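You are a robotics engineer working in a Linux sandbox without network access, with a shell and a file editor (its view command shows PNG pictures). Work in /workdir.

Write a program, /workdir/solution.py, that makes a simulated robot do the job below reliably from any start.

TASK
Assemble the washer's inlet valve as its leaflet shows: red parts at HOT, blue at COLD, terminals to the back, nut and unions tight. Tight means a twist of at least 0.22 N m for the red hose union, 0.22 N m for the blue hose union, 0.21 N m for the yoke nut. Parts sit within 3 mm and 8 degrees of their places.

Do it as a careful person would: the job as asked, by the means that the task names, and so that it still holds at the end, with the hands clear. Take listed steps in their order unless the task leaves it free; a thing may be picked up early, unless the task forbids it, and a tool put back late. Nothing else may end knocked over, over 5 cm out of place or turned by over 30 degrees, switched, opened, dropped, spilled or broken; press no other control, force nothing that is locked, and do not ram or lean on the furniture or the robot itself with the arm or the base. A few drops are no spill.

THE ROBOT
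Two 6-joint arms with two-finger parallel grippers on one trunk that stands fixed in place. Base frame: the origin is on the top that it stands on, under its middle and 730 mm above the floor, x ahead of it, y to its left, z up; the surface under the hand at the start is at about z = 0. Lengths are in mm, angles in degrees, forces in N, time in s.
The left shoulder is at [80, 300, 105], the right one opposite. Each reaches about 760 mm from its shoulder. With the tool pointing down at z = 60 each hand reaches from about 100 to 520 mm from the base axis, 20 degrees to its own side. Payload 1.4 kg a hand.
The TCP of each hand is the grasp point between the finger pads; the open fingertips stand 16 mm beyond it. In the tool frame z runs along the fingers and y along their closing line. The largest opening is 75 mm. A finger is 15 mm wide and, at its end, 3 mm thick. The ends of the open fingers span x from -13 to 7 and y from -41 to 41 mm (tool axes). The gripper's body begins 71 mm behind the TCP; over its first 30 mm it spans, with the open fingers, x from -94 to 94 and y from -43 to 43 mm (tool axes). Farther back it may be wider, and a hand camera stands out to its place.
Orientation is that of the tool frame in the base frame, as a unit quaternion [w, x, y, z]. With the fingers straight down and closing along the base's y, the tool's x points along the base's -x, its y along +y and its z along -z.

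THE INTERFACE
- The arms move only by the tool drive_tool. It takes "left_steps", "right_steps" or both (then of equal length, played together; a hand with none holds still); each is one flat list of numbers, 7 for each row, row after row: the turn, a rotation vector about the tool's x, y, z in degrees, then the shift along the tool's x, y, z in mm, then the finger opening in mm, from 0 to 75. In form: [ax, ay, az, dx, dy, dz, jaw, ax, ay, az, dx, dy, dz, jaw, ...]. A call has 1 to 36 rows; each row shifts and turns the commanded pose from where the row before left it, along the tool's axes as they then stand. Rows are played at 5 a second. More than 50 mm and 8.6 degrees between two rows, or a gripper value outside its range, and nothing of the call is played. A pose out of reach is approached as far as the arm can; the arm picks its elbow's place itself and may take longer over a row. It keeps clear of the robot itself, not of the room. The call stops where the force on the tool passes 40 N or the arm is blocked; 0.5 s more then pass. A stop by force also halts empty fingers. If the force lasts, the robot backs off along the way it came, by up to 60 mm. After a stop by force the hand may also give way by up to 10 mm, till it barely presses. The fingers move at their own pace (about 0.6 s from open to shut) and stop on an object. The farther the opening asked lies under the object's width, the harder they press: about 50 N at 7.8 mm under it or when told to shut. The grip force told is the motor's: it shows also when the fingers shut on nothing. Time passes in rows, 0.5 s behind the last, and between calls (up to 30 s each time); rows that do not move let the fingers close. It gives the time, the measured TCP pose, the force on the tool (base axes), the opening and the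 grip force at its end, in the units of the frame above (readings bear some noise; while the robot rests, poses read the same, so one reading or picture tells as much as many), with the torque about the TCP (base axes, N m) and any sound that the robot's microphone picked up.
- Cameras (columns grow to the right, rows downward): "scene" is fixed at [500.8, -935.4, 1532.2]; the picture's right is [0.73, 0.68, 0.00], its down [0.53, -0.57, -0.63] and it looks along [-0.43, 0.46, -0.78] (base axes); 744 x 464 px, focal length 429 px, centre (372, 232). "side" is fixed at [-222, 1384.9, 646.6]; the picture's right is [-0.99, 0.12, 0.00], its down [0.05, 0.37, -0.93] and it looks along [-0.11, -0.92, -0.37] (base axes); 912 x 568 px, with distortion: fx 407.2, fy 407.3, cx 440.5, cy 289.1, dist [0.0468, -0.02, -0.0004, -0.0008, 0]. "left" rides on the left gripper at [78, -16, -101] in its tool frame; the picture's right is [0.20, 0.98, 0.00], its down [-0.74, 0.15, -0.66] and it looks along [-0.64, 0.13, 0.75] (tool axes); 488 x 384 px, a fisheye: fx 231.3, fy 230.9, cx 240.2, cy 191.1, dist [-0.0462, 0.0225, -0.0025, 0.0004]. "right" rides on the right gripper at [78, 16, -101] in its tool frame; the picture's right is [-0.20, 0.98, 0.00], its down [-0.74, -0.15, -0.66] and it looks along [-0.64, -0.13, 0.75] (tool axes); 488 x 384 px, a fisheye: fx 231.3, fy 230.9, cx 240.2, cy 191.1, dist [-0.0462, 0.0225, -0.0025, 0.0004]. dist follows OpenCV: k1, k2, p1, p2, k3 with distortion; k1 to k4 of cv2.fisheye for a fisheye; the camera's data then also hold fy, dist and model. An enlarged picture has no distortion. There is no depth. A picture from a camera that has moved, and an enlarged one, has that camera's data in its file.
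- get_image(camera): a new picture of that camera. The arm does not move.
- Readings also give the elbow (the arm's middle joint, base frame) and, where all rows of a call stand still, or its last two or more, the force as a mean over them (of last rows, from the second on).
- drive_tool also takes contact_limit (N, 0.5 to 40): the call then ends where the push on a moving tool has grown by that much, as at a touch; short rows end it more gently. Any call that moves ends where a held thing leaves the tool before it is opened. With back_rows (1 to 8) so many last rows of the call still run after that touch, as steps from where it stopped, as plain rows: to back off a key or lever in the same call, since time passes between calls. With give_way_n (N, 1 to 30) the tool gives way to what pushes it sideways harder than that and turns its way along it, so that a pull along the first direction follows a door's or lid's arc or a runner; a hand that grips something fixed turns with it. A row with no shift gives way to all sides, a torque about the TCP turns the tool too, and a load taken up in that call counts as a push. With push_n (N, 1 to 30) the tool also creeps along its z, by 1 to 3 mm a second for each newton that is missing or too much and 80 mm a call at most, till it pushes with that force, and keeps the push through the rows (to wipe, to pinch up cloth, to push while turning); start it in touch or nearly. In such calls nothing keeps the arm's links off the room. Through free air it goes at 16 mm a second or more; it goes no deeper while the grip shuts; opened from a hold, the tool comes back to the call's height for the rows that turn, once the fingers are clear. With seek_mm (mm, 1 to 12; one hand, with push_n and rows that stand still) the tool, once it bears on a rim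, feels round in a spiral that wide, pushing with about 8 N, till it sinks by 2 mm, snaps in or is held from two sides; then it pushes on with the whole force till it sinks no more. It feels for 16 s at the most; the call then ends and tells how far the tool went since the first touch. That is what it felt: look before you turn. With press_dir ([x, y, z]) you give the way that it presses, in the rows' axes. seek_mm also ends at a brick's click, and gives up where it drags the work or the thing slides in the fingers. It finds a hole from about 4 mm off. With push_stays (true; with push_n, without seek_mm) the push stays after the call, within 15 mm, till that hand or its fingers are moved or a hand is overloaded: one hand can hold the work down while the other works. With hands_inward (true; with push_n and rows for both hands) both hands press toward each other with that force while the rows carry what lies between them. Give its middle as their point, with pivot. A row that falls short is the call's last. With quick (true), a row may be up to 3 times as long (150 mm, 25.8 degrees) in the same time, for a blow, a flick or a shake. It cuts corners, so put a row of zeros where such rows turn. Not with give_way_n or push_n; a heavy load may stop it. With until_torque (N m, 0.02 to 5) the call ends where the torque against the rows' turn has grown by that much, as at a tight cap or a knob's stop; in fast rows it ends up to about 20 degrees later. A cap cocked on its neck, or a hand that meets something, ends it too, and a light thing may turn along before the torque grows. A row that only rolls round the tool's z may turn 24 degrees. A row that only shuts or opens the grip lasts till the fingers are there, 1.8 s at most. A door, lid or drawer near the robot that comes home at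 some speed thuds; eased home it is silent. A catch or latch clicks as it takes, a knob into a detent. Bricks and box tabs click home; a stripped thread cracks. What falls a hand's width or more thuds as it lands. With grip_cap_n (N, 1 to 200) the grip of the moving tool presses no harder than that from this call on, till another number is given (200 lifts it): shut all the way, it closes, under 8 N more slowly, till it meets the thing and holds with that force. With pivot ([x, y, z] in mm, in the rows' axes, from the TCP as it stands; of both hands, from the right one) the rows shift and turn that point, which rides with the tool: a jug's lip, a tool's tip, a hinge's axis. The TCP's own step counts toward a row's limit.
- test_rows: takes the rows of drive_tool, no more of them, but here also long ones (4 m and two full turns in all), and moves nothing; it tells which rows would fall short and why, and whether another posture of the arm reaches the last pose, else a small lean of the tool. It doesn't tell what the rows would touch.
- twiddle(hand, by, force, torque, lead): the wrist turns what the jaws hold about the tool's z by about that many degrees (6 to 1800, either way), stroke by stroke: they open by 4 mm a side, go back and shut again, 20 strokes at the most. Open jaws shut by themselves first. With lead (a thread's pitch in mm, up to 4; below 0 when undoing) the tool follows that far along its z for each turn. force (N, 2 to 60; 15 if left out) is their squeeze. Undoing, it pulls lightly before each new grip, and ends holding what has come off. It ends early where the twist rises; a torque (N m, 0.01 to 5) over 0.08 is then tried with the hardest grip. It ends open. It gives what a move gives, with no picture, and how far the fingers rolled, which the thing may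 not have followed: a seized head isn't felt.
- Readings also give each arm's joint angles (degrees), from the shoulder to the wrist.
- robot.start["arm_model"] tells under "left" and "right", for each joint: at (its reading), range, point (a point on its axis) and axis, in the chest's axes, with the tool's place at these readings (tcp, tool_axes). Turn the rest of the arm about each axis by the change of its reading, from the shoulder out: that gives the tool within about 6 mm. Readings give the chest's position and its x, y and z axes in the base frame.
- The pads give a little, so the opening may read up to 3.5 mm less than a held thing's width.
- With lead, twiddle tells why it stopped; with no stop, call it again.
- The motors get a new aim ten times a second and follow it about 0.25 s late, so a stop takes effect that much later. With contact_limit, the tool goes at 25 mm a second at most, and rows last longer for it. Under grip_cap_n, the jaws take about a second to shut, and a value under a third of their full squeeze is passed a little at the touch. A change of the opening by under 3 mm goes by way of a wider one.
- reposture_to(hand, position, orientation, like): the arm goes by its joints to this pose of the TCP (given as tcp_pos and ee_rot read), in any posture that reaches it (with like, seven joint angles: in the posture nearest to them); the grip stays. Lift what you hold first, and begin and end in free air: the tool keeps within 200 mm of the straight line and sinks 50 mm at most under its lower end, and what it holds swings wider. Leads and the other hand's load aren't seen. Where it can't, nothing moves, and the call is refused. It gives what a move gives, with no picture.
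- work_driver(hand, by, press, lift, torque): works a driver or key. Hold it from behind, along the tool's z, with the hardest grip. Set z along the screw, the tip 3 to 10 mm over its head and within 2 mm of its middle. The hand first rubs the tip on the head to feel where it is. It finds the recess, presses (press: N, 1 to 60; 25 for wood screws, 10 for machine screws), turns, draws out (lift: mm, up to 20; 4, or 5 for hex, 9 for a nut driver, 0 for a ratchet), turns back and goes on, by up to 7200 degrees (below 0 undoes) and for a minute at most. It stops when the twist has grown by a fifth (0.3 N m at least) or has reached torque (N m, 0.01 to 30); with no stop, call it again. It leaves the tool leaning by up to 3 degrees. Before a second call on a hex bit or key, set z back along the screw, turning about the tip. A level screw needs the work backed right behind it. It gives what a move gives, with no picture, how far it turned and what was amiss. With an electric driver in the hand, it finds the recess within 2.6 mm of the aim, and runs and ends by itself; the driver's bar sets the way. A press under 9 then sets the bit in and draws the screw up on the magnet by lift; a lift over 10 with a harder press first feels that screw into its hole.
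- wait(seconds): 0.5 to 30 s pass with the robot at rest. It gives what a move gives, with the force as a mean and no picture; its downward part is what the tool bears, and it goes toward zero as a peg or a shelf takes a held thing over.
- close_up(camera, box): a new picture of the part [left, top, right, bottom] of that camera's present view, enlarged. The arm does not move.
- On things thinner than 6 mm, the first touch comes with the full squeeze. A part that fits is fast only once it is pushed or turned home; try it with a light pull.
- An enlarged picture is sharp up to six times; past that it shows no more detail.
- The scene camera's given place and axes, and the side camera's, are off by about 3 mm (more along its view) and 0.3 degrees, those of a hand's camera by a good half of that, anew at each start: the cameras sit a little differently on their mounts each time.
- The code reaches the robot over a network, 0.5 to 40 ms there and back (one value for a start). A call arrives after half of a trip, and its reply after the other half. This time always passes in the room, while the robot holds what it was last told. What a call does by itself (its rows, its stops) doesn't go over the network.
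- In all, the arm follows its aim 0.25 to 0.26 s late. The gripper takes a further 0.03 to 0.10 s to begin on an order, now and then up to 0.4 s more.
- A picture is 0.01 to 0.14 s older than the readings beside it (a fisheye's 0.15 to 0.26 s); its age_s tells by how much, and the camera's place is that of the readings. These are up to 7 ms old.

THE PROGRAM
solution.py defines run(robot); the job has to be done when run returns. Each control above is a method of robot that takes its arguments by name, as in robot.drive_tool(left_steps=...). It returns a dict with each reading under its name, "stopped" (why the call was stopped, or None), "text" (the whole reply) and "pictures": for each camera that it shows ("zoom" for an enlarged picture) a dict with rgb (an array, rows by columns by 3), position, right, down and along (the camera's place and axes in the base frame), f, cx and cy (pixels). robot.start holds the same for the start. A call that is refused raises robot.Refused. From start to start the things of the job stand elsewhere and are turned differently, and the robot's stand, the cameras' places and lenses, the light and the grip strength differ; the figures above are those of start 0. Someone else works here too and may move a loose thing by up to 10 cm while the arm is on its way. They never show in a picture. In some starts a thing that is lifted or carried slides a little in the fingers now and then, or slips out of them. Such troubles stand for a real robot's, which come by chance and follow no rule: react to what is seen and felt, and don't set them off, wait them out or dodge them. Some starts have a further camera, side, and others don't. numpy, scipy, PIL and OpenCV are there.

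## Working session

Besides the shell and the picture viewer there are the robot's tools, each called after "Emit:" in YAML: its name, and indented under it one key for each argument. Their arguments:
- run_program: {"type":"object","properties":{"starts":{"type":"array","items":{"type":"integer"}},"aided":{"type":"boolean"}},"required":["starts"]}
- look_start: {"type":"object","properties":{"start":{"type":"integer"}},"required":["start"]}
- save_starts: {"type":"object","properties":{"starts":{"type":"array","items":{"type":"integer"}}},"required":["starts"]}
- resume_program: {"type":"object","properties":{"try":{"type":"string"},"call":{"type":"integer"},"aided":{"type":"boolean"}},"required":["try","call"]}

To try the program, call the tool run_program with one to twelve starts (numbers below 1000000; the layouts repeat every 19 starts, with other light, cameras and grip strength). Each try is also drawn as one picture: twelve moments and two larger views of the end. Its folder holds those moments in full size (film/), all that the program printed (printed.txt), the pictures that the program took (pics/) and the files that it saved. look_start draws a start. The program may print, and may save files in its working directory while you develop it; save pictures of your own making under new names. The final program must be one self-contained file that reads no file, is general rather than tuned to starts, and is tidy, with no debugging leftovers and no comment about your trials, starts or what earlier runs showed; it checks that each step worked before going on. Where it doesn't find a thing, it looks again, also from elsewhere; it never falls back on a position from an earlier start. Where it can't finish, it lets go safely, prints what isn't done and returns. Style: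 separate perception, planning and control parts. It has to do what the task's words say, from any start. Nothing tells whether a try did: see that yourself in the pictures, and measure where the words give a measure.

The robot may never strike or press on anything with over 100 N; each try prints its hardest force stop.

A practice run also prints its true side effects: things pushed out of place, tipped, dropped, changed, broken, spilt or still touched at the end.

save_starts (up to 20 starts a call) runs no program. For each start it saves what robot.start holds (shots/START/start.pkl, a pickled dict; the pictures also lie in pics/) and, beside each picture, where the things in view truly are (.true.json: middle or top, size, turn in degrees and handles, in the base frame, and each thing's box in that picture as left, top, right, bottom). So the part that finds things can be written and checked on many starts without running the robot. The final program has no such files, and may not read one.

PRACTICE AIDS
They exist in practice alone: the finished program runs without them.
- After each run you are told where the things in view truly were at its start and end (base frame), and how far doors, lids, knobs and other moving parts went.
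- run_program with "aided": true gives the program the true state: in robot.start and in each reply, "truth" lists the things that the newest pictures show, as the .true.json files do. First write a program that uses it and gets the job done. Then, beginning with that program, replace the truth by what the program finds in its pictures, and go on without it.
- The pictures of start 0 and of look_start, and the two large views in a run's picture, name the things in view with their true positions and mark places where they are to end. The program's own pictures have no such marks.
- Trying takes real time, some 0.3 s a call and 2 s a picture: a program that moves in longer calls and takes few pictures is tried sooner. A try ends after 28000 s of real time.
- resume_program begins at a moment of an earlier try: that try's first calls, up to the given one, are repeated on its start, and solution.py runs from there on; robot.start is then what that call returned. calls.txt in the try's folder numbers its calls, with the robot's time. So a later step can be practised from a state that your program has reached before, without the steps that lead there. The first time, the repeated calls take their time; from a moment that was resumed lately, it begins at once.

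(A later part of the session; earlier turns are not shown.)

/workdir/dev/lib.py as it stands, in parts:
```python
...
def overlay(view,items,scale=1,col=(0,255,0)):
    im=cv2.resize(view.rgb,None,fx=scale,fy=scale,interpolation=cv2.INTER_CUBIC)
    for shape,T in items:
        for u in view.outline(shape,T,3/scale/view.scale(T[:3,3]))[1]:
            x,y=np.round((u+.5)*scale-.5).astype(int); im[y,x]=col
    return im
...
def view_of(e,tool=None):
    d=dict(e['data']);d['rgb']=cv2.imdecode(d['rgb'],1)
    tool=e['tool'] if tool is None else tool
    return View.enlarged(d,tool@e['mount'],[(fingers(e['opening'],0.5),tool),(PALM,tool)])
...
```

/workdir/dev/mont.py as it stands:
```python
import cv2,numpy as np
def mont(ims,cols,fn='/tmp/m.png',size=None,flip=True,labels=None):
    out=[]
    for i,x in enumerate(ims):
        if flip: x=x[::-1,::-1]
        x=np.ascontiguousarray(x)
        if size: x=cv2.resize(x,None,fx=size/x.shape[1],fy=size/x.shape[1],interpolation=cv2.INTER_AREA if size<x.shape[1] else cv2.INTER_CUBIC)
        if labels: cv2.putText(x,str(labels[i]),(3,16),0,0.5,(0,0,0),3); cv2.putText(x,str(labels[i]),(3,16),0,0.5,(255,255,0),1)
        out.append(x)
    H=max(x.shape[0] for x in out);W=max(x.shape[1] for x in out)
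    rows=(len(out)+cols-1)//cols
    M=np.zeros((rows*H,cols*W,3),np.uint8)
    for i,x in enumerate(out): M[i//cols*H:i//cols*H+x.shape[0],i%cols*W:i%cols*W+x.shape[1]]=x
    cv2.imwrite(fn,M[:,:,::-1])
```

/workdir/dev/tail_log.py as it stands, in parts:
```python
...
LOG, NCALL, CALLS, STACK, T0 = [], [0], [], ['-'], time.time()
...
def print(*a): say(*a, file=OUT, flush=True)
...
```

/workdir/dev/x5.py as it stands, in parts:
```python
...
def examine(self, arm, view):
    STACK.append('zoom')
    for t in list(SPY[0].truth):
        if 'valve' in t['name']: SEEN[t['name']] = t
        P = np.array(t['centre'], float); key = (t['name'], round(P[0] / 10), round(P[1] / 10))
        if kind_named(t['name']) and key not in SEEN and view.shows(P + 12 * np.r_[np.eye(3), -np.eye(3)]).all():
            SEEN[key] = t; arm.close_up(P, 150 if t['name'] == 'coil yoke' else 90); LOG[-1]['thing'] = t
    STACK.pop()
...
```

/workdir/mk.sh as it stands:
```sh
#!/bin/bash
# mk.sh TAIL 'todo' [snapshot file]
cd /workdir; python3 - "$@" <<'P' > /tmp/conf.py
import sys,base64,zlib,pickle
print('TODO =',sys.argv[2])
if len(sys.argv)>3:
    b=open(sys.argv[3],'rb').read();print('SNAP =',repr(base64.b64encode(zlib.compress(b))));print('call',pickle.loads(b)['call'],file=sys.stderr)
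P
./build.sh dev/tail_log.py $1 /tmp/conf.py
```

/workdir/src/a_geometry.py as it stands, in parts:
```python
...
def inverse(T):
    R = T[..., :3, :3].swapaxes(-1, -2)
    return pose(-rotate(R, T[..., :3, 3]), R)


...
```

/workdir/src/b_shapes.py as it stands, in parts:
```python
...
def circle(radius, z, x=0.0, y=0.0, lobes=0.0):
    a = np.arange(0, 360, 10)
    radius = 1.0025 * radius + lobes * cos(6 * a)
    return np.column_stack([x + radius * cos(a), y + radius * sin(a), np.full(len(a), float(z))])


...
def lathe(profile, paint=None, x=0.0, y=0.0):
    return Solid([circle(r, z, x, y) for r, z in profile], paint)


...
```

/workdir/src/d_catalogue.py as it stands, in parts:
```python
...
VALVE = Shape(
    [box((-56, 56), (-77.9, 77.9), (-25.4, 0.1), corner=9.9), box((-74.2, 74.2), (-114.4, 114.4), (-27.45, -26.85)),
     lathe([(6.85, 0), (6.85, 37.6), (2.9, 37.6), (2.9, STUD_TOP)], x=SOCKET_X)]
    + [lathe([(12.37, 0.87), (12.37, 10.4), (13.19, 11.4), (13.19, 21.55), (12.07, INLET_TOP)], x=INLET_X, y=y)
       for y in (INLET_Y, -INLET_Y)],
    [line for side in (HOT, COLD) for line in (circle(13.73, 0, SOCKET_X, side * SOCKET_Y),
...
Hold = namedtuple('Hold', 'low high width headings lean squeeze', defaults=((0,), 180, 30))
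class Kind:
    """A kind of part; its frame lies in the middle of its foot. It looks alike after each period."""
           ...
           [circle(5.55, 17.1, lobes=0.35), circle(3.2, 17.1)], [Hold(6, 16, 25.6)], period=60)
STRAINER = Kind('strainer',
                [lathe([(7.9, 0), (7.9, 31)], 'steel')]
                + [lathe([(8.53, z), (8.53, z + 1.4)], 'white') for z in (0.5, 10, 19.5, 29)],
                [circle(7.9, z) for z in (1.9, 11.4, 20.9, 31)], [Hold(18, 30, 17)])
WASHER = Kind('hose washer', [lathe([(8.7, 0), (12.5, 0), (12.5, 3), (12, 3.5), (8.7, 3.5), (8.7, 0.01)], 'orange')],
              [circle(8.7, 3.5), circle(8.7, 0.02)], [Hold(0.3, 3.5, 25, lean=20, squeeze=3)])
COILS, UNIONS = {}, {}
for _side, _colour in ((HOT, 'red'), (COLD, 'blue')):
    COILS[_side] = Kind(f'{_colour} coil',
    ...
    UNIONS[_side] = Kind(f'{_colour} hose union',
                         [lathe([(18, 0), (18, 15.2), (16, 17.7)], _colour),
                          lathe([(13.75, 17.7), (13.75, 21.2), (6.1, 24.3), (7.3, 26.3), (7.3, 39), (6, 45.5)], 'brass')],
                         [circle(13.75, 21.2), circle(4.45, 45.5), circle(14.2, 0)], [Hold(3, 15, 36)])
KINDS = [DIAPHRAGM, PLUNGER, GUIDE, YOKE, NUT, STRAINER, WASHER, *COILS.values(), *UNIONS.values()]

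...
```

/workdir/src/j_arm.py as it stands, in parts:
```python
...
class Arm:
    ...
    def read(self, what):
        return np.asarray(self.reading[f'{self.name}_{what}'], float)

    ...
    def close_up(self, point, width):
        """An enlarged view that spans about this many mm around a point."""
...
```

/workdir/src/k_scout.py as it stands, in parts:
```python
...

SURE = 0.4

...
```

View /tmp/m.png

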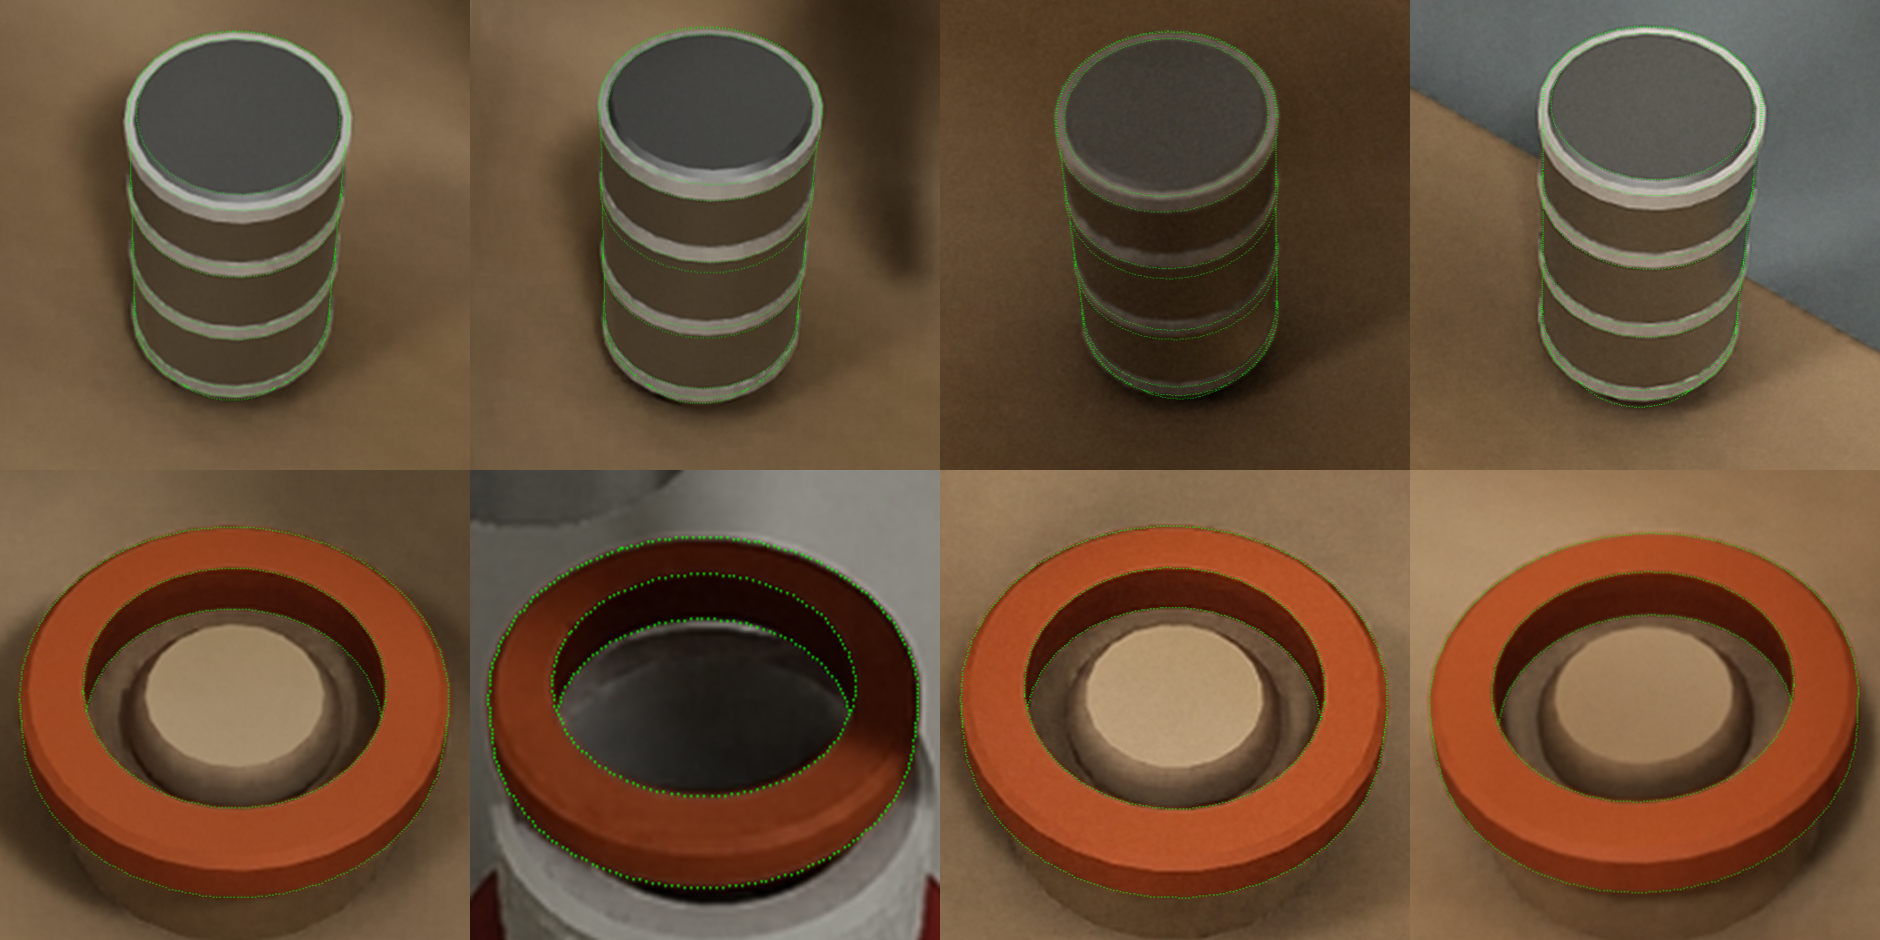

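```bash
cd /workdir && python3 - <<'E'
s=open('src/d_catalogue.py').read()
a=s.index("STRAINER = Kind");b=s.index("COILS, UNIONS")
s=s[:a]+'''STRAINER = Kind('strainer',
                [lathe([(6.2, 0), (8.15, 4), (8.15, 30), (7.7, 31)], 'steel')]
                + [lathe([(8.55, z), (8.55, z + 1.25)], 'white') for z in (4, 12.55, 21.1, 29.6)],
                [circle(8.15, z) for z in (5.25, 13.8, 22.35)] + [circle(7.7, 31)], [Hold(18, 30, 17)])
WASHER = Kind('hose washer',
              [lathe([(8.9, 0), (12.3, 0), (12.67, 0.4), (12.67, 3.4), (12.15, 3.95), (8.9, 3.95), (8.9, 0.01)], 'orange')],
              [circle(8.9, 3.95), circle(8.9, 0.02)], [Hold(0.6, 3.9, 25, lean=20, squeeze=3)])
'''+s[b:]
a=s.index("                         [lathe([(18, 0), (18, 15.2)");b=s.index("KINDS = [")
s=s[:a]+'''                         [lathe([(18, 0), (18.2, 14.7), (17, 17.7)], _colour),
                          lathe([(13.95, 17.7), (13.95, 21.7), (5.8, 24.5), (7.25, 27.5), (7.25, 39.3), (6, 44.8)], 'brass')],
                         [circle(13.95, 17.75), circle(13.95, 21.7), circle(4.45, 44.8), circle(14.2, 0)], [Hold(3, 15, 36)])
'''+s[b:]
open('src/d_catalogue.py','w').write(s)
s=open('src/k_scout.py').read()
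s=s.replace("SURE = 0.4","SURE = 0.3");open('src/k_scout.py','w').write(s)
s=open('dev/x5.py').read()
s=s.replace("    STACK.append('zoom')\n","    STACK.append('zoom'); ZOOM = False\n").replace("SEEN[key] = t; arm.close_up(P, 150 if t['name'] == 'coil yoke' else 90); LOG[-1]['thing'] = t","SEEN[key] = t")
open('dev/x5.py','w').write(s)
E
./mk.sh dev/x5.py 'range(10,16)'
```

```text
1642 solution.py
```

Emit:
run_program:
  starts: [4,5,16]
  aided: true

```text
start 4: the program ran to its end; ended at 404 s after 300 calls; force stops 0; side effects: none; picture: runs/024_start4/film.png
truly, at the start (base frame, mm): diaphragm middle [226.0, 158.0, 20.0], turned 113.0 degrees; plunger middle [299.0, 161.0, 26.0], turned -87.0 degrees; plunger guide middle [537.0, 300.0, 35.0], turned -112.0 degrees; red coil middle [189.0, -215.0, 17.0], turned -65.0 degrees; strainer middle [201.0, 39.0, 16.0], turned 8.0 degrees; hose washer middle [289.0, 110.0, 22.0], turned -90.0 degrees; diaphragm middle [535.0, -369.0, 20.0], turned -168.0 degrees; plunger middle [528.0, -205.0, 26.0], turned 36.0 degrees; plunger guide middle [300.0, -416.0, 35.0], turned -30.0 degrees; blue coil middle [439.0, 328.0, 29.0], turned 129.0 degrees; strainer middle [217.0, -101.0, 28.0], turned -53.0 degrees; hose washer middle [289.0, -270.0, 22.0], turned -90.0 degrees; coil yoke middle [279.0, -5.0, 22.0], turned -90.0 degrees; red hose union middle [364.0, -405.0, 35.0], turned -70.0 degrees; blue hose union middle [252.0, 229.0, 35.0], turned 88.0 degrees; yoke nut middle [313.0, -155.0, 21.0], turned -105.0 degrees
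truly, at the end (base frame, mm): diaphragm middle [226.0, 158.0, 20.0], turned 113.0 degrees; plunger middle [299.0, 161.0, 26.0], turned -87.0 degrees; plunger guide middle [537.0, 300.0, 35.0], turned -112.0 degrees; red coil middle [189.0, -215.0, 17.0], turned -65.0 degrees; strainer middle [389.0, -36.0, 63.0], turned -17.0 degrees; hose washer middle [289.0, 110.0, 22.0], turned -90.0 degrees; diaphragm middle [535.0, -369.0, 20.0], turned -168.0 degrees; plunger middle [528.0, -205.0, 26.0], turned 36.0 degrees; plunger guide middle [300.0, -416.0, 35.0], turned -30.0 degrees; blue coil middle [439.0, 328.0, 29.0], turned 129.0 degrees; strainer middle [389.0, -126.0, 64.0], turned -76.0 degrees; hose washer middle [389.0, -127.0, 72.0], turned -77.0 degrees; coil yoke middle [279.0, -5.0, 22.0], turned -90.0 degrees; red hose union middle [388.0, -36.0, 79.0], turned -6.0 degrees; blue hose union middle [252.0, 229.0, 35.0], turned 88.0 degrees; yoke nut middle [313.0, -155.0, 21.0], turned -105.0 degrees

start 5: the program ran to its end; ended at 287 s after 266 calls; force stops 0; side effects: none; picture: runs/024_start5/film.png
truly, at the start (base frame, mm): diaphragm middle [172.0, 203.0, 20.0], turned 45.0 degrees; plunger middle [312.0, 455.0, 26.0], turned 177.0 degrees; plunger guide middle [295.0, 287.0, 35.0], turned -127.0 degrees; red coil middle [521.0, -253.0, 17.0], turned 119.0 degrees; strainer middle [481.0, 439.0, 28.0], turned -52.0 degrees; hose washer middle [239.0, 260.0, 22.0], turned -90.0 degrees; diaphragm middle [141.0, -66.0, 8.0], turned -53.0 degrees; plunger middle [409.0, -207.0, 26.0], turned -38.0 degrees; plunger guide middle [396.0, -265.0, 35.0], turned -112.0 degrees; blue coil middle [262.0, 408.0, 29.0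], turned -84.0 degrees; strainer middle [173.0, 100.0, 28.0], turned -62.0 degrees; coil yoke middle [229.0, 145.0, 22.0], turned -90.0 degrees; red hose union middle [192.0, -209.0, 35.0], turned -175.0 degrees; blue hose union middle [341.0, 395.0, 35.0], turned -61.0 degrees; yoke nut middle [244.0, 30.0, 21.0], turned -151.0 degrees; valve body middle [372.0, 70.0, 60.0], turned -90.0 degrees
truly, at the end (base frame, mm): diaphragm middle [172.0, 203.0, 20.0], turned 45.0 degrees; plunger middle [312.0, 455.0, 26.0], turned 177.0 degrees; plunger guide middle [295.0, 287.0, 35.0], turned -127.0 degrees; red coil middle [521.0, -253.0, 17.0], turned 119.0 degrees; strainer middle [338.0, 115.0, 64.0], turned -117.0 degrees; hose washer middle [338.0, 114.0, 72.0], turned -128.0 degrees; diaphragm middle [141.0, -66.0, 8.0], turned -53.0 degrees; plunger middle [409.0, -207.0, 26.0], turned -38.0 degrees; plunger guide middle [396.0, -265.0, 35.0], turned -112.0 degrees; blue coil middle [262.0, 408.0, 29.0], turned -84.0 degrees; strainer middle [339.0, 24.0, 64.0], turned -48.0 degrees; coil yoke middle [229.0, 145.0, 22.0], turned -90.0 degrees; red hose union middle [338.0, 114.0, 89.0], turned -48.0 degrees; blue hose union middle [339.0, 24.0, 89.0], turned -75.0 degrees; yoke nut middle [244.0, 30.0, 21.0], turned -151.0 degrees; dryer ball middle [232.0, -561.0, 26.0], turned -176.0 degrees

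start 16: the program ran to its end; ended at 317 s after 295 calls; force stops 0; side effects: none; picture: runs/024_start16/film.png
truly, at the start (base frame, mm): diaphragm middle [541.0, 274.0, 20.0], turned -13.0 degrees; plunger guide middle [355.0, 234.0, 35.0], turned -105.0 degrees; red coil middle [323.0, -331.0, 29.0], turned -102.0 degrees; strainer middle [364.0, 380.0, 28.0], turned -74.0 degrees; hose washer middle [289.0, 210.0, 22.0], turned -90.0 degrees; diaphragm middle [578.0, -312.0, 8.0], turned 34.0 degrees; plunger middle [539.0, -212.0, 26.0], turned -101.0 degrees; plunger guide middle [497.0, -182.0, 35.0], turned -92.0 degrees; blue coil middle [184.0, 152.0, 17.0], turned 169.0 degrees; strainer middle [332.0, -216.0, 28.0], turned 112.0 degrees; hose washer middle [289.0, -170.0, 22.0], turned -90.0 degrees; coil yoke middle [279.0, 95.0, 22.0], turned -90.0 degrees; red hose union middle [272.0, -220.0, 35.0], turned -168.0 degrees; blue hose union middle [248.0, 364.0, 35.0], turned 126.0 degrees; yoke nut middle [307.0, -60.0, 21.0], turned -54.0 degrees; valve body middle [422.0, 20.0, 60.0], turned -90.0 degrees
truly, at the end (base frame, mm): diaphragm middle [541.0, 274.0, 20.0], turned -13.0 degrees; plunger guide middle [355.0, 234.0, 35.0], turned -105.0 degrees; red coil middle [323.0, -331.0, 29.0], turned -102.0 degrees; strainer middle [389.0, 66.0, 64.0], turned -115.0 degrees; hose washer middle [389.0, 66.0, 72.0], turned -98.0 degrees; diaphragm middle [578.0, -312.0, 8.0], turned 34.0 degrees; plunger middle [539.0, -212.0, 26.0], turned -101.0 degrees; plunger guide middle [497.0, -182.0, 35.0], turned -92.0 degrees; blue coil middle [184.0, 152.0, 17.0], turned 169.0 degrees; strainer middle [332.0, -216.0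, 28.0], turned 112.0 degrees; coil yoke middle [279.0, 95.0, 22.0], turned -90.0 degrees; red hose union middle [389.0, 65.0, 89.0], turned -78.0 degrees; blue hose union middle [389.0, -25.0, 89.0], turned 77.0 degrees; yoke nut middle [307.0, -60.0, 21.0], turned -54.0 degrees; dryer ball middle [282.0, -611.0, 26.0], turned -176.0 degrees; dryer ball middle [360.0, -652.0, 26.0], turned -35.0 degrees
```

```bash
cd /workdir && sed -n '/^== strainer at HOT/,/^== strainer at COLD/p;/^== hose union at HOT/,/^== hose union at COLD/p' runs/024_start16/out.txt | grep -v ' valve \[' | cut -c1-190; grep -h -A1 'TROUBLE\|seated at' runs/024*/out.txt | cut -c1-200 | grep -v TRUE
```

```text
== strainer at HOT left True lean 10 stroke 0.0 [-35.  29.  78.  61.   1.  -7.] call 81 t 94.9 real 112 cpu 14 pics 47
    fit pick strainer [47] 0.53 [ 1.7   2.3  -3.44 -0.83  2.01 -1.44]
    fit pick strainer [48] 0.54 [-0.57  1.03 -0.15 -0.36  0.58 -0.18]
     line pick [ 0.91  0.38 -1.2  -0.3   0.17  0.12] F [ 0.2 -0.5  0.9] M [-0.01  0.    0.02] w 45.1 ff 0.1
     line pick [ 0.9   0.38 -0.91 -0.29  0.06  0.13] F [ 0.  -0.2 -0.2] M [-0.02  0.01  0.  ] w 45.1 ff 0.0
     line pick [-0.28  0.08 -0.27 -0.06  0.21 -0.22] F [ 2.5  0.7 -0.1] M [-0.02 -0.02  0.02] w 45.1 ff 0.0
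     shut F [-0.4 -0.6  0.9] M [ 0.01 -0.02 -0.02] w 15.7 ff 26.2
    fit check_load strainer [49] 0.57 [ 0.07  0.47  0.69 -0.43  0.19  0.03]
    fit insert strainer [50, 51] 0.42 [-0.98  0.28  1.78 -0.32 -1.5  -0.52]
     line insert [ 0.05 -0.72  1.09  0.14 -0.58  0.26] F [-4.3  1.9 -2.2] M [-0.02 -0.02  0.03] w 15.7 ff 26.7
     line insert [-0.68  1.39  0.32  0.34 -0.15  0.5 ] F [0.  0.5 1.1] M [0.   0.   0.04] w 15.7 ff 27.1
     line insert [ 0.03 -0.17 -1.25 -0.21  0.34  0.09] F [ 1.8 -1.8  1.7] M [0.02 0.   0.02] w 15.7 ff 26.5
     line insert [-0.89  0.75  0.27 -0.47 -0.29 -0.14] F [ 3.5 -2.8  7.9] M [0.15 0.05 0.04] w 15.7 ff 26.9
    TRUE [('strainer', [387.0, 63.0, 99.0], -117.0, 2, [83.0, 115.0])]
    fit seated strainer [52, 53] 0.29 [ 3.98 -1.8   3.81 -0.34  1.06  0.05]
   seated at [  0.     0.     0.    -0.    -0.   -91.22]
    TRUE [('strainer', [389.0, 65.0, 64.0], -117.0, 0, [48.0, 79.0]), ('valve body', [422.0, 20.0, 60.0], -90.0, 0, [12.0, 109.0])]
== strainer at COLD right True lean 15 stroke 0.0 [39. 31. 75. 59. -2. -5.] call 103 t 119.9 real 149 cpu 16 pics 54
== hose union at HOT left True lean 30 stroke 120 [-42.  23.  89.  58. -26. -71.] call 182 t 198.5 real 271 cpu 21 pics 80
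    fit pick red hose union [80] 0.61 [-3.98 -2.02  5.08 -0.39 -0.13  1.4 ]
    fit pick red hose union [81] 0.58 [-0.25  0.32 -0.75  0.18 -0.03  1.54]
     line pick [-0.07 -0.58 -0.96 -0.01 -0.18  0.  ] F [ 1.4 -4.4  1.4] M [0.06 0.03 0.  ] w 64.0 ff 0.1
     line pick [ 0.02 -0.88 -0.36 -0.07 -0.28  0.01] F [ 0.3 -2.4 -1. ] M [0.01 0.01 0.  ] w 64.0 ff 0.1
     line pick [ 0.7  -0.9   2.01 -0.19  0.08  0.19] F [-1.8  3.9 -1.4] M [-0.02 -0.02  0.01] w 64.0 ff 0.0
     line pick [-0.27 -0.7   0.62 -0.02  0.1   0.1 ] F [ 1.3 -0.8  1.9] M [0.   0.   0.01] w 64.0 ff 0.0
     line pick [-0.66  0.42 -1.45  0.23  0.09  0.13] F [ 2.5 -4.7  2.9] M [ 0.03  0.06 -0.02] w 64.0 ff 0.1
     shut F [-1.1  1.3 -0.4] M [-0.01 -0.01  0.  ] w 34.3 ff 25.3
    fit check_load red hose union [82] 0.56 [ 0.32 -0.2   0.24 -0.12 -0.31  0.03]
    fit insert red hose union [83, 84] 0.45 [ 0.01  0.06 -0.11 -0.07  0.17  0.11]
     line insert [ 0.47 -0.98  0.01  0.09 -0.07  0.02] F [ 2.7 -3.7  1.4] M [ 0.    0.03 -0.01] w 34.3 ff 25.2
     line insert [-0.94  0.64  0.51  0.09 -0.06  0.02] F [ 3.2 -3.8  0.7] M [-0.02  0.07  0.03] w 34.3 ff 25.5
     line insert [-0.34 -0.24  1.59 -0.04 -0.1   0.1 ] F [ 1.5 -0.8  0. ] M [0.01 0.01 0.02] w 34.3 ff 26.0
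     line insert [-0.46  0.23 -0.81 -0.07 -0.11  0.21] F [ 2.  -2.6  0.9] M [ 0.02  0.02 -0.05] w 34.3 ff 25.6
      [204] stopped: touch
     line insert [ 0.97  1.73 16.94  0.04 -0.62 -0.52] F [-3.7  2.5 -0.9] M [-0.01 -0.05  0.01] w 34.3 ff 25.9
    fit insert red hose union [85, 86] 0.49 [-0.79 -0.55  0.17 -2.23  3.04 -0.22]
     line insert [ 0.44 -0.72 -0.48 -0.36  0.49 -0.01] F [-1.1  1.8 -1.1] M [-0.04  0.   -0.03] w 34.3 ff 25.9
     line insert [0.02 0.67 0.29 0.08 0.12 0.07] F [ 2.2 -1.6  4.8] M [-0.02  0.11 -0.04] w 34.3 ff 25.4
     line insert [ 0.03  0.37  1.81  0.22  0.16 -0.  ] F [-2.4  3.   2.3] M [-0.03  0.06 -0.01] w 34.3 ff 25.7
      [210] stopped: touch
     line insert [ 0.4   1.99 22.79  1.16 -0.67  0.05] F [ 1.2 -2.6  2.9] M [ 0.03 -0.01  0.02] w 34.3 ff 25.6
    fit insert red hose union [87, 88] 0.46 [-0.18 -0.23  0.11 -0.99  1.23  0.21]
     line insert [ 0.19 -2.28 -2.76 -0.75  0.4   0.21] F [-0.6 -0.5 -1.7] M [ 0.03  0.   -0.01] w 34.3 ff 25.9
     line insert [-1.3  -0.81  0.18 -0.38  0.16  0.03] F [ 2.3 -3.3  0.6] M [-0.02 -0.01 -0.02] w 34.3 ff 26.0
     line insert [-0.42  0.1   0.92 -0.17  0.07  0.22] F [ 1.2 -1.5  0.4] M [-0.02  0.08  0.  ] w 34.3 ff 25.2
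     line insert [ 0.37  0.62  1.34  0.06  0.19 -0.19] F [-0.7  0.5  0.7] M [0.02 0.02 0.05] w 34.3 ff 25.8
     line insert [ 0.47 -0.3  -1.29 -0.12  0.02 -0.27] F [ 0.8 -1.7  0.2] M [-0.02  0.04 -0.02] w 34.3 ff 25.3
      [218] stopped: touch
     line insert [ 1.3   1.74 18.25  0.34 -0.92 -0.47] F [-2.9  3.9 -0.9] M [ 0.   -0.01 -0.01] w 34.3 ff 25.1
    fit insert red hose union [89, 90] 0.48 [-0.61 -0.32  0.2  -1.28  2.25  0.02]
     line insert [-0.15 -1.63 -0.87 -0.35  0.83  0.26] F [-1.2  2.4 -2.1] M [-0.09  0.01  0.01] w 34.3 ff 25.6
     line insert [-0.38 -0.12 -1.49  0.22  0.12  0.24] F [ 1.8 -2.7  0.9] M [-0.03  0.02  0.02] w 34.3 ff 25.3
      [223] stopped: touch
     line insert [-0.33  2.21 18.73  0.72 -0.75  0.2 ] F [ 1.3 -2.9  3.3] M [ 0.01 -0.01  0.04] w 34.3 ff 25.5
    fit insert red hose union [91, 92] 0.51 [-0.19 -0.08  0.07 -0.74  1.33  0.24]
     line insert [ 2.08  0.16 -0.83 -0.4   0.32 -0.15] F [-2.4  2.9 -0.9] M [ 0.02 -0.05  0.  ] w 34.3 ff 27.8
     line insert [-2.82 -0.32 -1.59 -0.11  0.47 -0.05] F [ 2.9 -2.6  1.3] M [ 0.03  0.04 -0.01] w 34.3 ff 27.9
     line insert [ 0.51 -0.91  0.2  -0.24 -0.19  0.1 ] F [-1.1  0.8 -0.1] M [-0.01  0.02  0.03] w 34.3 ff 27.7
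     line insert [ 0.81 -0.7   1.3  -0.24 -0.19  0.1 ] F [-2.2  2.8  2. ] M [-0.02  0.03  0.02] w 34.3 ff 27.6
     line insert [ 0.81 -0.33  2.47  0.2  -0.44  0.09] F [ 0.7 -2.2  5.4] M [0.02 0.08 0.02] w 34.3 ff 28.6
      [231] stopped: touch
     line insert [-0.08  0.67 19.85  0.76 -0.51 -0.34] F [-2.8  2.7 -2.1] M [ 0.04 -0.03  0.  ] w 34.3 ff 27.9
    fit insert red hose union [93, 94] 0.43 [-0.09  0.03  0.27  0.03  0.79  0.19]
     line insert [ 0.93 -0.53 -0.57 -0.51  0.41  0.28] F [-1.2 -0.4 -1.9] M [ 0.01 -0.03  0.07] w 34.3 ff 28.1
     line insert [-0.73 -0.92  0.73 -0.3   0.5  -0.03] F [1.3 0.3 0.8] M [-0.01  0.04 -0.01] w 34.3 ff 27.5
     line insert [-0.85  1.03 -0.72 -0.06  0.42  0.07] F [ 1.8 -2.9  1.7] M [-0.05  0.08  0.01] w 34.3 ff 27.4
     line insert [ 0.04 -0.17  0.1   0.16 -0.23 -0.08] F [ 1.3 -1.7 -0.1] M [-0.03  0.02  0.01] w 34.3 ff 27.5
      [238] stopped: touch
     line insert [ 0.89  1.27 18.2   0.49 -1.04 -0.03] F [-2.3  3.  -0.2] M [ 0.05 -0.06  0.03] w 34.3 ff 27.6
TROUBLE it does not go in
== hose union at COLD left True lean 20 stroke 120 [-46.  38.  63.  68. -15. -62.] call 241 t 262.0 real 389 cpu 25 pics 95
   seated at [  0.     0.     0.    -0.    -0.   -91.22]
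--
TROUBLE it is not where it was
== washer at HOT left True lean 10 stroke 0.0 [-35.  29.  75.  65.   1.  -7.] call 110 t 130.5 real 160 cpu 17 pics 56
--
TROUBLE it does not go in
== washer at COLD right True lean 15 stroke 0.0 [39. 31. 73. 62. -2. -5.] call 160 t 176.9 real 238 cpu 20 pics 71
--
   seated at [ -0.58  -0.41  -0.16  -0.07   0.16 -59.62]
--
TROUBLE it does not go in
== hose union at COLD left True lean 20 stroke 120 [-46.  38.  63.  68. -15. -62.] call 241 t 262.0 real 389 cpu 25 pics 95
--
TROUBLE it does not go in
end call 295 t 317.4 real 496 cpu 28 pics 110
--
   seated at [ 0.    0.    0.    0.    0.   14.98]
--
   seated at [  1.65  -0.41   1.81  -4.54   2.94 -44.84]
--
TROUBLE it is not where it was
== washer at COLD right True lean 5 stroke 0.0 [29. 23. 83. 63. -2.  1.] call 132 t 152.4 real 197 cpu 18 pics 64
--
TROUBLE it is not in the hand as it should be
== hose union at HOT right True lean 5 stroke 180 [ 44.  29.  77.  68.  -7. -89.] call 177 t 195.8 real 267 cpu 21 pics 79
--
   seated at [-0.21 -0.06 -0.24 -0.05  0.23 -2.81]
--
TROUBLE it is not where it was
end call 300 t 403.6 real 657 cpu 26 pics 103
--
   seated at [  0.42  -1.14   2.9   -4.14   6.7  -74.81]
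--
   seated at [  0.78  -0.5    9.13  -0.71  -2.03 -14.06]
--
   seated at [ -0.19   0.05   0.06   1.13  -0.92 -89.86]
--
TROUBLE there is no clear way
== hose union at HOT left True lean 25 stroke 180 [-39.  18.  94.  73. -24. -99.] call 148 t 167.4 real 218 cpu 22 pics 69
--
TROUBLE it does not go in
== hose union at COLD left True lean 5 stroke 180 [-40.  28.  79.  73.  -4. -84.] call 206 t 227.8 real 344 cpu 25 pics 84
--
TROUBLE it does not go in
end call 266 t 287.1 real 442 cpu 28 pics 99
```

```bash
cd /workdir && sed -n '/^== hose union at HOT/,/^== hose union at COLD/p' runs/024_start4/out.txt | grep -v ' valve \[\|line pick\|line screw' | sed 's/  */ /g' | cut -c1-170 | tail -n +12;  sed -n '/^== washer at HOT/,/^== hose union at HOT/p' runs/024_start16/out.txt | grep 'TRUE\|stopped\|fit insert hose' -A1| grep -v ' valve \[\|^--' | sed 's/  */ /g' | cut -c1-150
```

```text
 line insert [-0.2 -0.34 14.57 0.23 -0.11 -0.35] F [4.2 5.1 6. ] M [-0.45 0.54 -0.06] w 34.4 ff 26.6
 fit insert red hose union [84, 85] 0.55 [-0.07 -0.09 0.11 -0.27 0.42 0.2 ]
 line insert [-0.44 1.98 -3.46 -0.24 0.57 0.12] F [ 0.2 0.1 -2.4] M [ 0.04 -0.01 -0.05] w 34.4 ff 26.3
 line insert [ 0.45 -0.8 -0.08 -0.28 -0.02 0.12] F [2.9 3. 0.5] M [ 0.04 0.02 -0.01] w 34.4 ff 26.0
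 line insert [ 0.89 -1.13 1.08 -0.18 -0.06 0. ] F [3.9 3.7 2.7] M [-0.04 0.04 -0.05] w 34.4 ff 26.4
 line insert [-0.13 -0.43 2.5 -0.04 -0.28 -0.01] F [3. 3.2 5.4] M [-0.03 0.15 0.01] w 34.4 ff 26.6
 line insert [-0.02 -0.75 2.58 0.32 -0.32 -0.04] F [-2.6 -1.9 6.5] M [-0.05 0.14 0.01] w 34.4 ff 26.5
 [203] stopped: touch
 line insert [ 0.41 -1.03 14.43 0.21 -0.53 -0.03] F [-4.2 -2.7 -0.3] M [ 0.14 -0.27 0.02] w 34.6 ff 26.7
 fit insert red hose union [86, 87] 0.55 [-0.68 0.41 0.85 -0.32 1.27 -0.17]
 line insert [-0.17 1.31 -3.1 -0.01 0.72 0.11] F [-0.8 -0.5 -3. ] M [ 0.04 -0.04 0.02] w 34.4 ff 27.0
 line insert [-0.94 -0.23 1.3 0.05 0.32 0.21] F [2.4 2.6 1.2] M [0. 0.04 0.01] w 34.4 ff 26.6
 line insert [-1.05 0.52 1.94 -0.18 0.15 -0.04] F [ 0.4 -0.4 0.6] M [0.01 0.02 0.02] w 34.4 ff 26.5
 line insert [-0.63 0.08 2.06 0.12 -0.25 -0.17] F [-0.8 -1.1 5.3] M [-0.01 0.17 0.01] w 34.4 ff 25.6
 line insert [ 0.06 -1.03 2.91 0.18 -0.39 -0.33] F [ 0.6 1.4 12.4] M [-0.04 0.33 0. ] w 34.4 ff 26.8
 [211] stopped: touch
 line insert [ 0.13 -1.11 13.86 0.08 -0.86 -0.07] F [-0.4 -0.2 3.4] M [-0.21 0.24 -0.01] w 34.6 ff 27.3
 TRUE [('red hose union', [389.0, -35.0, 89.0], 149.0, 0, [67.0, 112.0])]
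 swivel -180.0 -> -179.2 twist 0.08 F [3.3 1.8 7.3] M [-0.1 0.14 0.09] w 34.6 ff 28.0 [-1.66 0.88 6.28]
 swivel 179.5 -> 179.0 twist -0.01 F [-2.2 -1.7 -1. ] M [-0.02 -0.03 0. ] w 53.6 ff 0.0 None
 fit screw red hose union [88, 89] 0.57 [-0.05 -0.03 1.58 -0.06 0.6 1.88]
 shut F [1.8 0.2 0. ] M [ 0.08 -0.03 0.02] w 34.4 ff 26.7
 swivel -180.0 -> -179.3 twist 0.09 F [7. 3.3 7.5] M [-0.55 0.53 0.09] w 34.4 ff 26.5 [-0.25 0.2 5.01]
 swivel 179.0 -> 178.3 twist -0.02 F [2.5 3.1 0.3] M [ 0.01 -0.02 -0.02] w 54.3 ff 0.0 None
 shut F [-2.9 -2.3 -0.9] M [ 0.03 -0.08 0.05] w 34.4 ff 25.3
 swivel -180.0 -> -179.4 twist 0.07 F [-1. -1.3 3.4] M [ 0. -0.08 0.07] w 34.4 ff 26.2 [-0.15 -0.13 3.52]
 swivel 179.2 -> 178.5 twist -0.03 F [4.2 2.1 1.8] M [-0.02 0.04 -0.03] w 54.3 ff 0.0 None
 shut F [-1.1 -0.7 -0.1] M [ 0.09 -0.21 0.02] w 34.4 ff 26.0
 swivel -180.0 -> -179.2 twist 0.06 F [5.1 3.6 6.3] M [-0.19 0.18 0.07] w 34.4 ff 26.0 [-0.57 0.39 4.26]
 swivel 179.1 -> 178.3 twist -0.01 F [ 0.9 0.7 -0.6] M [-0.03 -0.03 -0.01] w 54.3 ff 0.1 None
 fit screw red hose union [90, 91] 0.6 [-0.07 0.04 0.13 -0.02 0.39 -4.54]
 shut F [2.7 1.7 1.8] M [-0.03 0.08 0.02] w 34.4 ff 26.2
 swivel -180.0 -> -179.7 twist 0.07 F [-2.4 -2.8 3. ] M [0. 0.08 0.07] w 34.4 ff 26.4 [ 0.07 -0.67 2. ]
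 swivel 179.3 -> 178.5 twist -0.04 F [ 1.8 0.5 -1. ] M [ 0.03 0. -0.04] w 54.3 ff 0.1 None
 shut F [-0.5 0.4 -0.8] M [0.05 0.01 0.03] w 34.2 ff 31.8
 [246] stopped: stopped in row 23 (right hand): the torque grew by the amount asked; the commanded pose is now the measured on
 swivel -180.0 -> -172.1 twist -0.28 F [-2.5 -0.5 -0.8] M [-0.16 -0.01 -0.28] w 34.2 ff 31.6 [ 1.54 -2.16 3.68]
 swivel -2.5 -> -0.4 twist 0.17 F [-2.5 -1.3 5.5] M [-0.34 0.18 0.18] w 34.2 ff 30.4 [ 1.34 -2.13 2.71]
 swivel -2.5 -> -3.0 twist 0.05 F [0.8 0.5 8.3] M [-0.5 0.43 0.05] w 34.2 ff 32.3 [ 1.01 -1.94 2.5 ]
 swivel -4.5 -> -4.5 twist 0.12 F [ 3.9 2.7 11.5] M [-0.59 0.47 0.11] w 34.4 ff 31.9 [ 1.11 -1.96 2.68]
 swivel 180.5 -> 179.8 twist -0.01 F [3.6 3.1 0.5] M [-0.03 -0.02 -0.01] w 54.3 ff 0.0 None
 shut F [-3.2 -2.7 0.7] M [ 0.09 -0.2 -0.01] w 34.4 ff 25.8
 swivel -180.0 -> -179.2 twist 0.11 F [2.3 1.9 5.1] M [ 0.06 -0.11 0.11] w 34.4 ff 26.0 [ 0.45 -1.05 -1.11]
 swivel 179.2 -> 178.2 twist 0.0 F [-2.1 -2.8 -2.2] M [ 0. -0.03 0. ] w 54.3 ff 0.1 None
 fit screw red hose union [92, 93] 0.6 [-0.16 -0.1 0. -0.28 0.48 -3.59]
 shut F [1.4 0.9 0.2] M [ 0.21 -0.34 0.02] w 34.4 ff 26.2
 swivel -180.0 -> -179.6 twist 0.12 F [4.6 3.3 6.8] M [-0.52 0.36 0.11] w 34.4 ff 26.3 [ 1.38 -1.59 -0.86]
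 swivel 179.3 -> 178.6 twist -0.0 F [3.2 2.2 0.7] M [ 0.04 -0.03 0. ] w 54.3 ff 0.0 None
 shut F [-4. -4.3 0.3] M [ 0.13 -0.31 0.04] w 34.4 ff 26.2
 [272] stopped: stopped in row 21 (right hand): the torque grew by the amount asked; the commanded pose is now the measured on
 swivel -180.0 -> -151.2 twist -0.2 F [-3.5 -2.4 0.1] M [-0.25 0.01 -0.19] w 34.4 ff 26.1 [ 1.19 -1.11 -0.26]
 swivel -2.5 -> -0.2 twist 0.2 F [ 3.9 3.4 10.2] M [-0.45 0.35 0.2 ] w 34.4 ff 26.0 [ 0.89 -0.82 -1.27]
 swivel -2.5 -> -1.0 twist 0.4 F [ 4.5 1.3 10.3] M [-0.34 0.31 0.39] w 34.4 ff 26.0 [ 1.49 -1.87 -1.18]
 swivel -2.5 -> -1.7 twist 0.49 F [ 3.4 0.7 13.3] M [-0.27 0.26 0.48] w 34.4 ff 26.2 [ 1.54 -1.87 -1.86]
 TRUE [('red hose union', [388.0, -36.0, 79.0], -2.0, 0, [57.0, 102.0])]
 swivel -2.5 -> -2.0 twist 0.62 F [ 4.4 1.4 13. ] M [-0.3 0.21 0.61] w 34.4 ff 26.3 [ 1.76 -2.03 -1.98]
 swivel -2.5 -> -2.7 twist 0.54 F [ 0.5 -1.8 9.3] M [ 0. -0.08 0.54] w 34.6 ff 27.5 [ 1.8 -2.16 -2.09]
 TRUE [('red hose union', [388.0, -36.0, 79.0], -4.0, 0, [57.0, 102.0])]
 swivel -2.5 -> -2.7 twist 0.55 F [-3.3 -3.9 3.8] M [ 0. -0.11 0.56] w 34.8 ff 27.6 [ 1.62 -2.12 -2.32]
 swivel -2.5 -> -2.7 twist 0.59 F [ 3.3 1.1 13.4] M [-0.31 0.15 0.58] w 35.0 ff 28.4 [ 1.36 -1.94 -2.9 ]
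 TRUE [('red hose union', [388.0, -36.0, 79.0], -5.0, 0, [57.0, 102.0])]
 swivel -2.5 -> -2.4 twist 0.52 F [ 1.2 -0.8 11.4] M [-0.19 -0.01 0.52] w 35.0 ff 28.7 [ 0.98 -2.17 -3.05]
 swivel -2.5 -> -2.6 twist 0.49 F [ 1.6 -0.6 7.8] M [-0.14 -0.05 0.49] w 35.1 ff 29.3 [ 0.63 -1.85 -2.91]
 TRUE [('red hose union', [388.0, -36.0, 79.0], -6.0, 0, [57.0, 102.0])]
 swivel -2.5 -> -3.0 twist 0.41 F [-3.3 -3.8 6.5] M [-0.13 -0.09 0.41] w 35.1 ff 29.3 [ 0.41 -1.39 -3.72]
 swivel -2.5 -> -2.6 twist 0.43 F [-0.3 -0.8 9.1] M [-0.14 -0.04 0.43] w 35.0 ff 29.7 [ 0.42 -1.48 -4.03]
 TRUE [('red hose union', [388.0, -36.0, 79.0], -6.0, 0, [57.0, 102.0])]
 swivel -2.5 -> -2.4 twist 0.36 F [ 3.3 1.4 10.3] M [-0.22 0.06 0.36] w 35.0 ff 28.4 [ 0.19 -1.18 -4.12]
 swivel -2.5 -> -3.1 twist 0.29 F [-2.6 -3.1 6.3] M [-0.08 -0.02 0.29] w 34.8 ff 27.1 [ 0.57 -1.78 -4.74]
 fit seated red hose union [99, 100] 0.63 [-0.21 -0.06 -0.24 -0.04 0.23 -2.13]
 seated at [-0.21 -0.06 -0.24 -0.05 0.23 -2.81]
 TRUE [('red hose union', [388.0, -36.0, 79.0], -6.0, 0, [57.0, 102.0])]
== hose union at COLD right True lean 30 stroke 180 [ 21. 20. 90. 68. -31. -99.] call 294 t 388.2 real 646 cpu 26 pics 101
 fit insert hose washer [59, 60] 0.71 [ 0.34 -0.1 -0.38 -0.23 -0.37 -0.07]
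 line insert [-0.61 0.3 -1.11 0.15 -0.11 0.01] F [ 1. -1.4 1.6] M [0.01 0. 0.01] w 24.1 ff 3.6
 [127] stopped: touch
 line insert [ 0.56 0.23 8.17 -0.1 -0.28 -0.22] F [-4. 3.5 -0.1] M [ 0.01 -0.01 0. ] w 24.1 ff 4.0
 fit insert hose washer [61, 62] 0.59 [ 0.03 0.04 0.47 1.01 -1.94 0.03]
 line insert [ 1.25 -1.15 -0.66 0. -0.03 0.3 ] F [-3.3 1.7 -0.7] M [-0.01 0. -0.02] w 24.1 ff 3.4
 [132] stopped: touch
 line insert [-0.99 0.7 10.27 -0.21 0.02 0.04] F [-4.4 2.9 -0.6] M [-0.05 -0.05 0.01] w 24.1 ff 3.7
 fit insert hose washer [63, 64] 0.59 [-0.05 0.15 0.55 2.4 1.61 -0.03]
 line insert [-0.23 -0.06 -1.55 0.55 0.39 -0.23] F [ 3.4 -2.8 1.4] M [0.02 0. 0.01] w 24.1 ff 4.2
 [137] stopped: touch
 line insert [ 0.11 -0.08 11.88 -0.43 -0.18 -0.02] F [-4.6 2.2 -0.7] M [-0.01 -0.02 -0.02] w 24.1 ff 3.4
 fit insert hose washer [65, 66] 0.62 [-0.13 0.03 0.14 0.69 0.1 -0.07]
 line insert [ 0.81 -1.04 -1.04 -0.02 -0.14 0. ] F [-2.3 1.4 -1.3] M [ 0. -0.04 0.03] w 24.1 ff 3.3
 [144] stopped: touch
 line insert [-0.14 -0.59 11.51 -0.09 -0.47 -0.08] F [-4.9 1.8 -1.8] M [ 0.02 -0.01 0.01] w 24.1 ff 3.6
 fit insert hose washer [67, 68] 0.65 [ 0.15 -0.03 -0.14 0.07 -0.27 0.01]
 line insert [ 1.54 -0.03 -1.52 0.05 -0.26 -0.05] F [-0.8 0.9 0.1] M [ 0.03 -0.03 -0.02] w 24.1 ff 3.5
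 [149] stopped: touch
 line insert [-0.96 0.1 11.26 -0.01 -0.02 -0.08] F [-3.5 1.5 -1. ] M [ 0. -0.01 0.02] w 24.5 ff 3.7
 fit insert hose washer [69, 70] 0.45 [ 0.03 0.04 1.45 0.84 -1.75 0.04]
 line insert [ 0.3 -0.59 -1.07 0.12 0.04 0.28] F [-4.5 1.3 -1.4] M [ 0.01 -0.02 0.04] w 24.5 ff 4.1
 [157] stopped: touch
 line insert [ 0.75 -0.35 13.45 -0.2 -0.36 0.06] F [-4.5 2.6 -1.6] M [0.01 0.02 0. ] w 24.5 ff 3.8
 fit insert hose washer [74, 75] 0.71 [ 0.4 0.21 -0.48 0.1 -0.56 -0. ]
 line insert [ 0.25 0.59 0.3 -0.33 0.2 0.08] F [ 0.3 -0.1 0.9] M [-0.02 0.02 0.01] w 24.8 ff 6.9
 [176] stopped: touch
 line insert [-0.48 -0.64 8.04 -0.04 -0.16 -0.04] F [-1.5 -1.3 -1.1] M [-0.03 -0.01 -0.01] w 24.8 ff 7.3
 fit insert hose washer [76, 77] 0.64 [-0.04 -0.04 0. -0.07 0.62 0.01]
 TRUE [('hose washer', [390.0, 65.0, 72.0], -101.0, 0, [70.0, 74.0]), ('hose washer', [388.0, -26.0, 74.0], -91.0, 0, [72.0, 76.0])]
 TRUE [('hose washer', [390.0, 65.0, 72.0], -101.0, 0, [70.0, 74.0]), ('hose washer', [388.0, -26.0, 72.0], -91.0, 0, [70.0, 74.0]), ('valve body', [4
== hose union at HOT left True lean 30 stroke 120 [-42. 23. 89. 58. -26. -71.] call 182 t 198.5 real 271 cpu 21 pics 80
```

```bash
cd /workdir/dev && export OMP_NUM_THREADS=1 OPENBLAS_NUM_THREADS=1; cat > show.py <<'E'
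from lib import *
# show.py run/i,j:k run/... [-c cols] [-s size] [-n]
A=sys.argv[1:];opt=lambda f,d:int(A[A.index(f)+1]) if f in A else d
SH={k.name:k.shape for k in KINDS};SH['valve']=VALVE
ims=[];lab=[]
for arg in [a for a in A if 'start' in a]:
    run,_,ids=arg.partition('/');L=pickle.load(open(f'/workdir/runs/{run}/log.pkl','rb'))['log']
    if not ids:
        print(' '.join(f"{i}:{e['tag']}"+('/'+e['fits'][-1][0].split()[-1][:5] if e.get('fits') else '') for i,e in enumerate(L)));continue
    for a in ids.split(','):
        for i in (range(*map(int,a.split(':'))) if ':' in a else [int(a)]):
            e=L[i];v=view_of(e)
            im=overlay(v,[(SH[n],v.camera@inverse(cam)@T) for n,T,cam,*_ in e['fits'][-2:] if '-n' not in A])*v.valid[...,None]
            h,w=im.shape[:2];m=min(h,w,560);im=im[(h-m)//2:(h+m)//2,(w-m)//2:(w+m)//2]
            ims.append(im);lab.append(f"{run[-2:]}/{i} {e['tag']} "+' '.join(f'{f[3]:.2f}' for f in e['fits'][-2:]))
if ims: mont(ims,opt('-c',4),size=opt('-s',400),labels=lab)
E
grep -B3 TROUBLE ../runs/024_start4/out.txt ../runs/024_start16/out.txt -h | grep 'fit ' | cut -c1-120; grep -B12 'no clear' ../runs/024_start5/out.txt | cut -c1-160;  python3 show.py 024_start16/54,55,52,53 024_start4/63,77,78,101,102,99,100 024_start5/52
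```

```text
    fit pick hose washer [62] 0.82 [-5.31 -8.03 -1.7  -0.64  0.54 -0.18]
    fit pick hose washer [63] 0.09 [ 0.78  2.06  3.1   0.   -0.05  0.01]
    fit insert valve [77] 0.7 [-0.   -0.13 -0.06  0.   -0.01  0.01]
    fit insert valve [78] 0.69 [-0.51  0.24 -0.35 -0.08  0.    0.03]
    fit insert hose washer [77, 78] 0.23 [ 1.34 -0.19 -1.52  0.37 -0.37  0.02]
    fit pick blue hose union [101] 0.62 [-2.51 -1.67 -3.3  -0.31  0.01  0.02]
    fit pick blue hose union [102] 0.11 [-0.38  2.54  1.73 -0.06  0.13 -0.11]
    fit pick strainer [54] 0.42 [-1.83 -2.08  0.74  0.19 -1.27 -3.18]
    fit pick strainer [55] 0.19 [ 0.5  -0.08 -0.33  0.21 -0.56 -1.03]
    TRUE [('hose washer', [339.0, 115.0, 74.0], -124.0, 2, [71.0, 76.0])]
    fit seated valve [64] 0.66 [ 0.02  0.    0.02 -0.    0.    0.  ]
    fit seated valve [65] 0.75 [ 0.41  0.07  0.3   0.08 -0.04  0.04]
    fit seated hose washer [64, 65] 0.61 [-0.19  0.05  0.06  0.13 -1.3   0.44]
   seated at [ -0.19   0.05   0.06   1.13  -0.92 -89.86]
    TRUE [('hose washer', [339.0, 115.0, 72.0], -124.0, 0, [70.0, 74.0]), ('valve body', [372.0, 70.0, 60.0], -90.0, 0, [12.0, 109.0])]
== washer at COLD right True lean 15 stroke 0.0 [49. 31. 73. 62.  1.  4.] call 136 t 149.6 real 200 cpu 21 pics 66
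    fit pick hose washer [66] 0.85 [-2.68 -0.03 -0.02 -0.05  0.35  0.18]
    fit pick hose washer [67] 0.86 [-0.18  0.35 -0.43 -0.08  0.14  0.52]
     line pick [ 0.36  0.05 -0.35 -0.41 -0.19  0.1 ] F [ 0.1 -0.4  1.9] M [ 0.02  0.02 -0.03] w 53.5 ff 0.0
     shut F [0.6 0.  0.1] M [-0.06 -0.04 -0.02] w 24.8 ff 6.6
    fit check_load hose washer [68] 0.65 [ 0.4   0.16  1.57 -4.68 -5.48 -0.14]
TROUBLE there is no clear way
```

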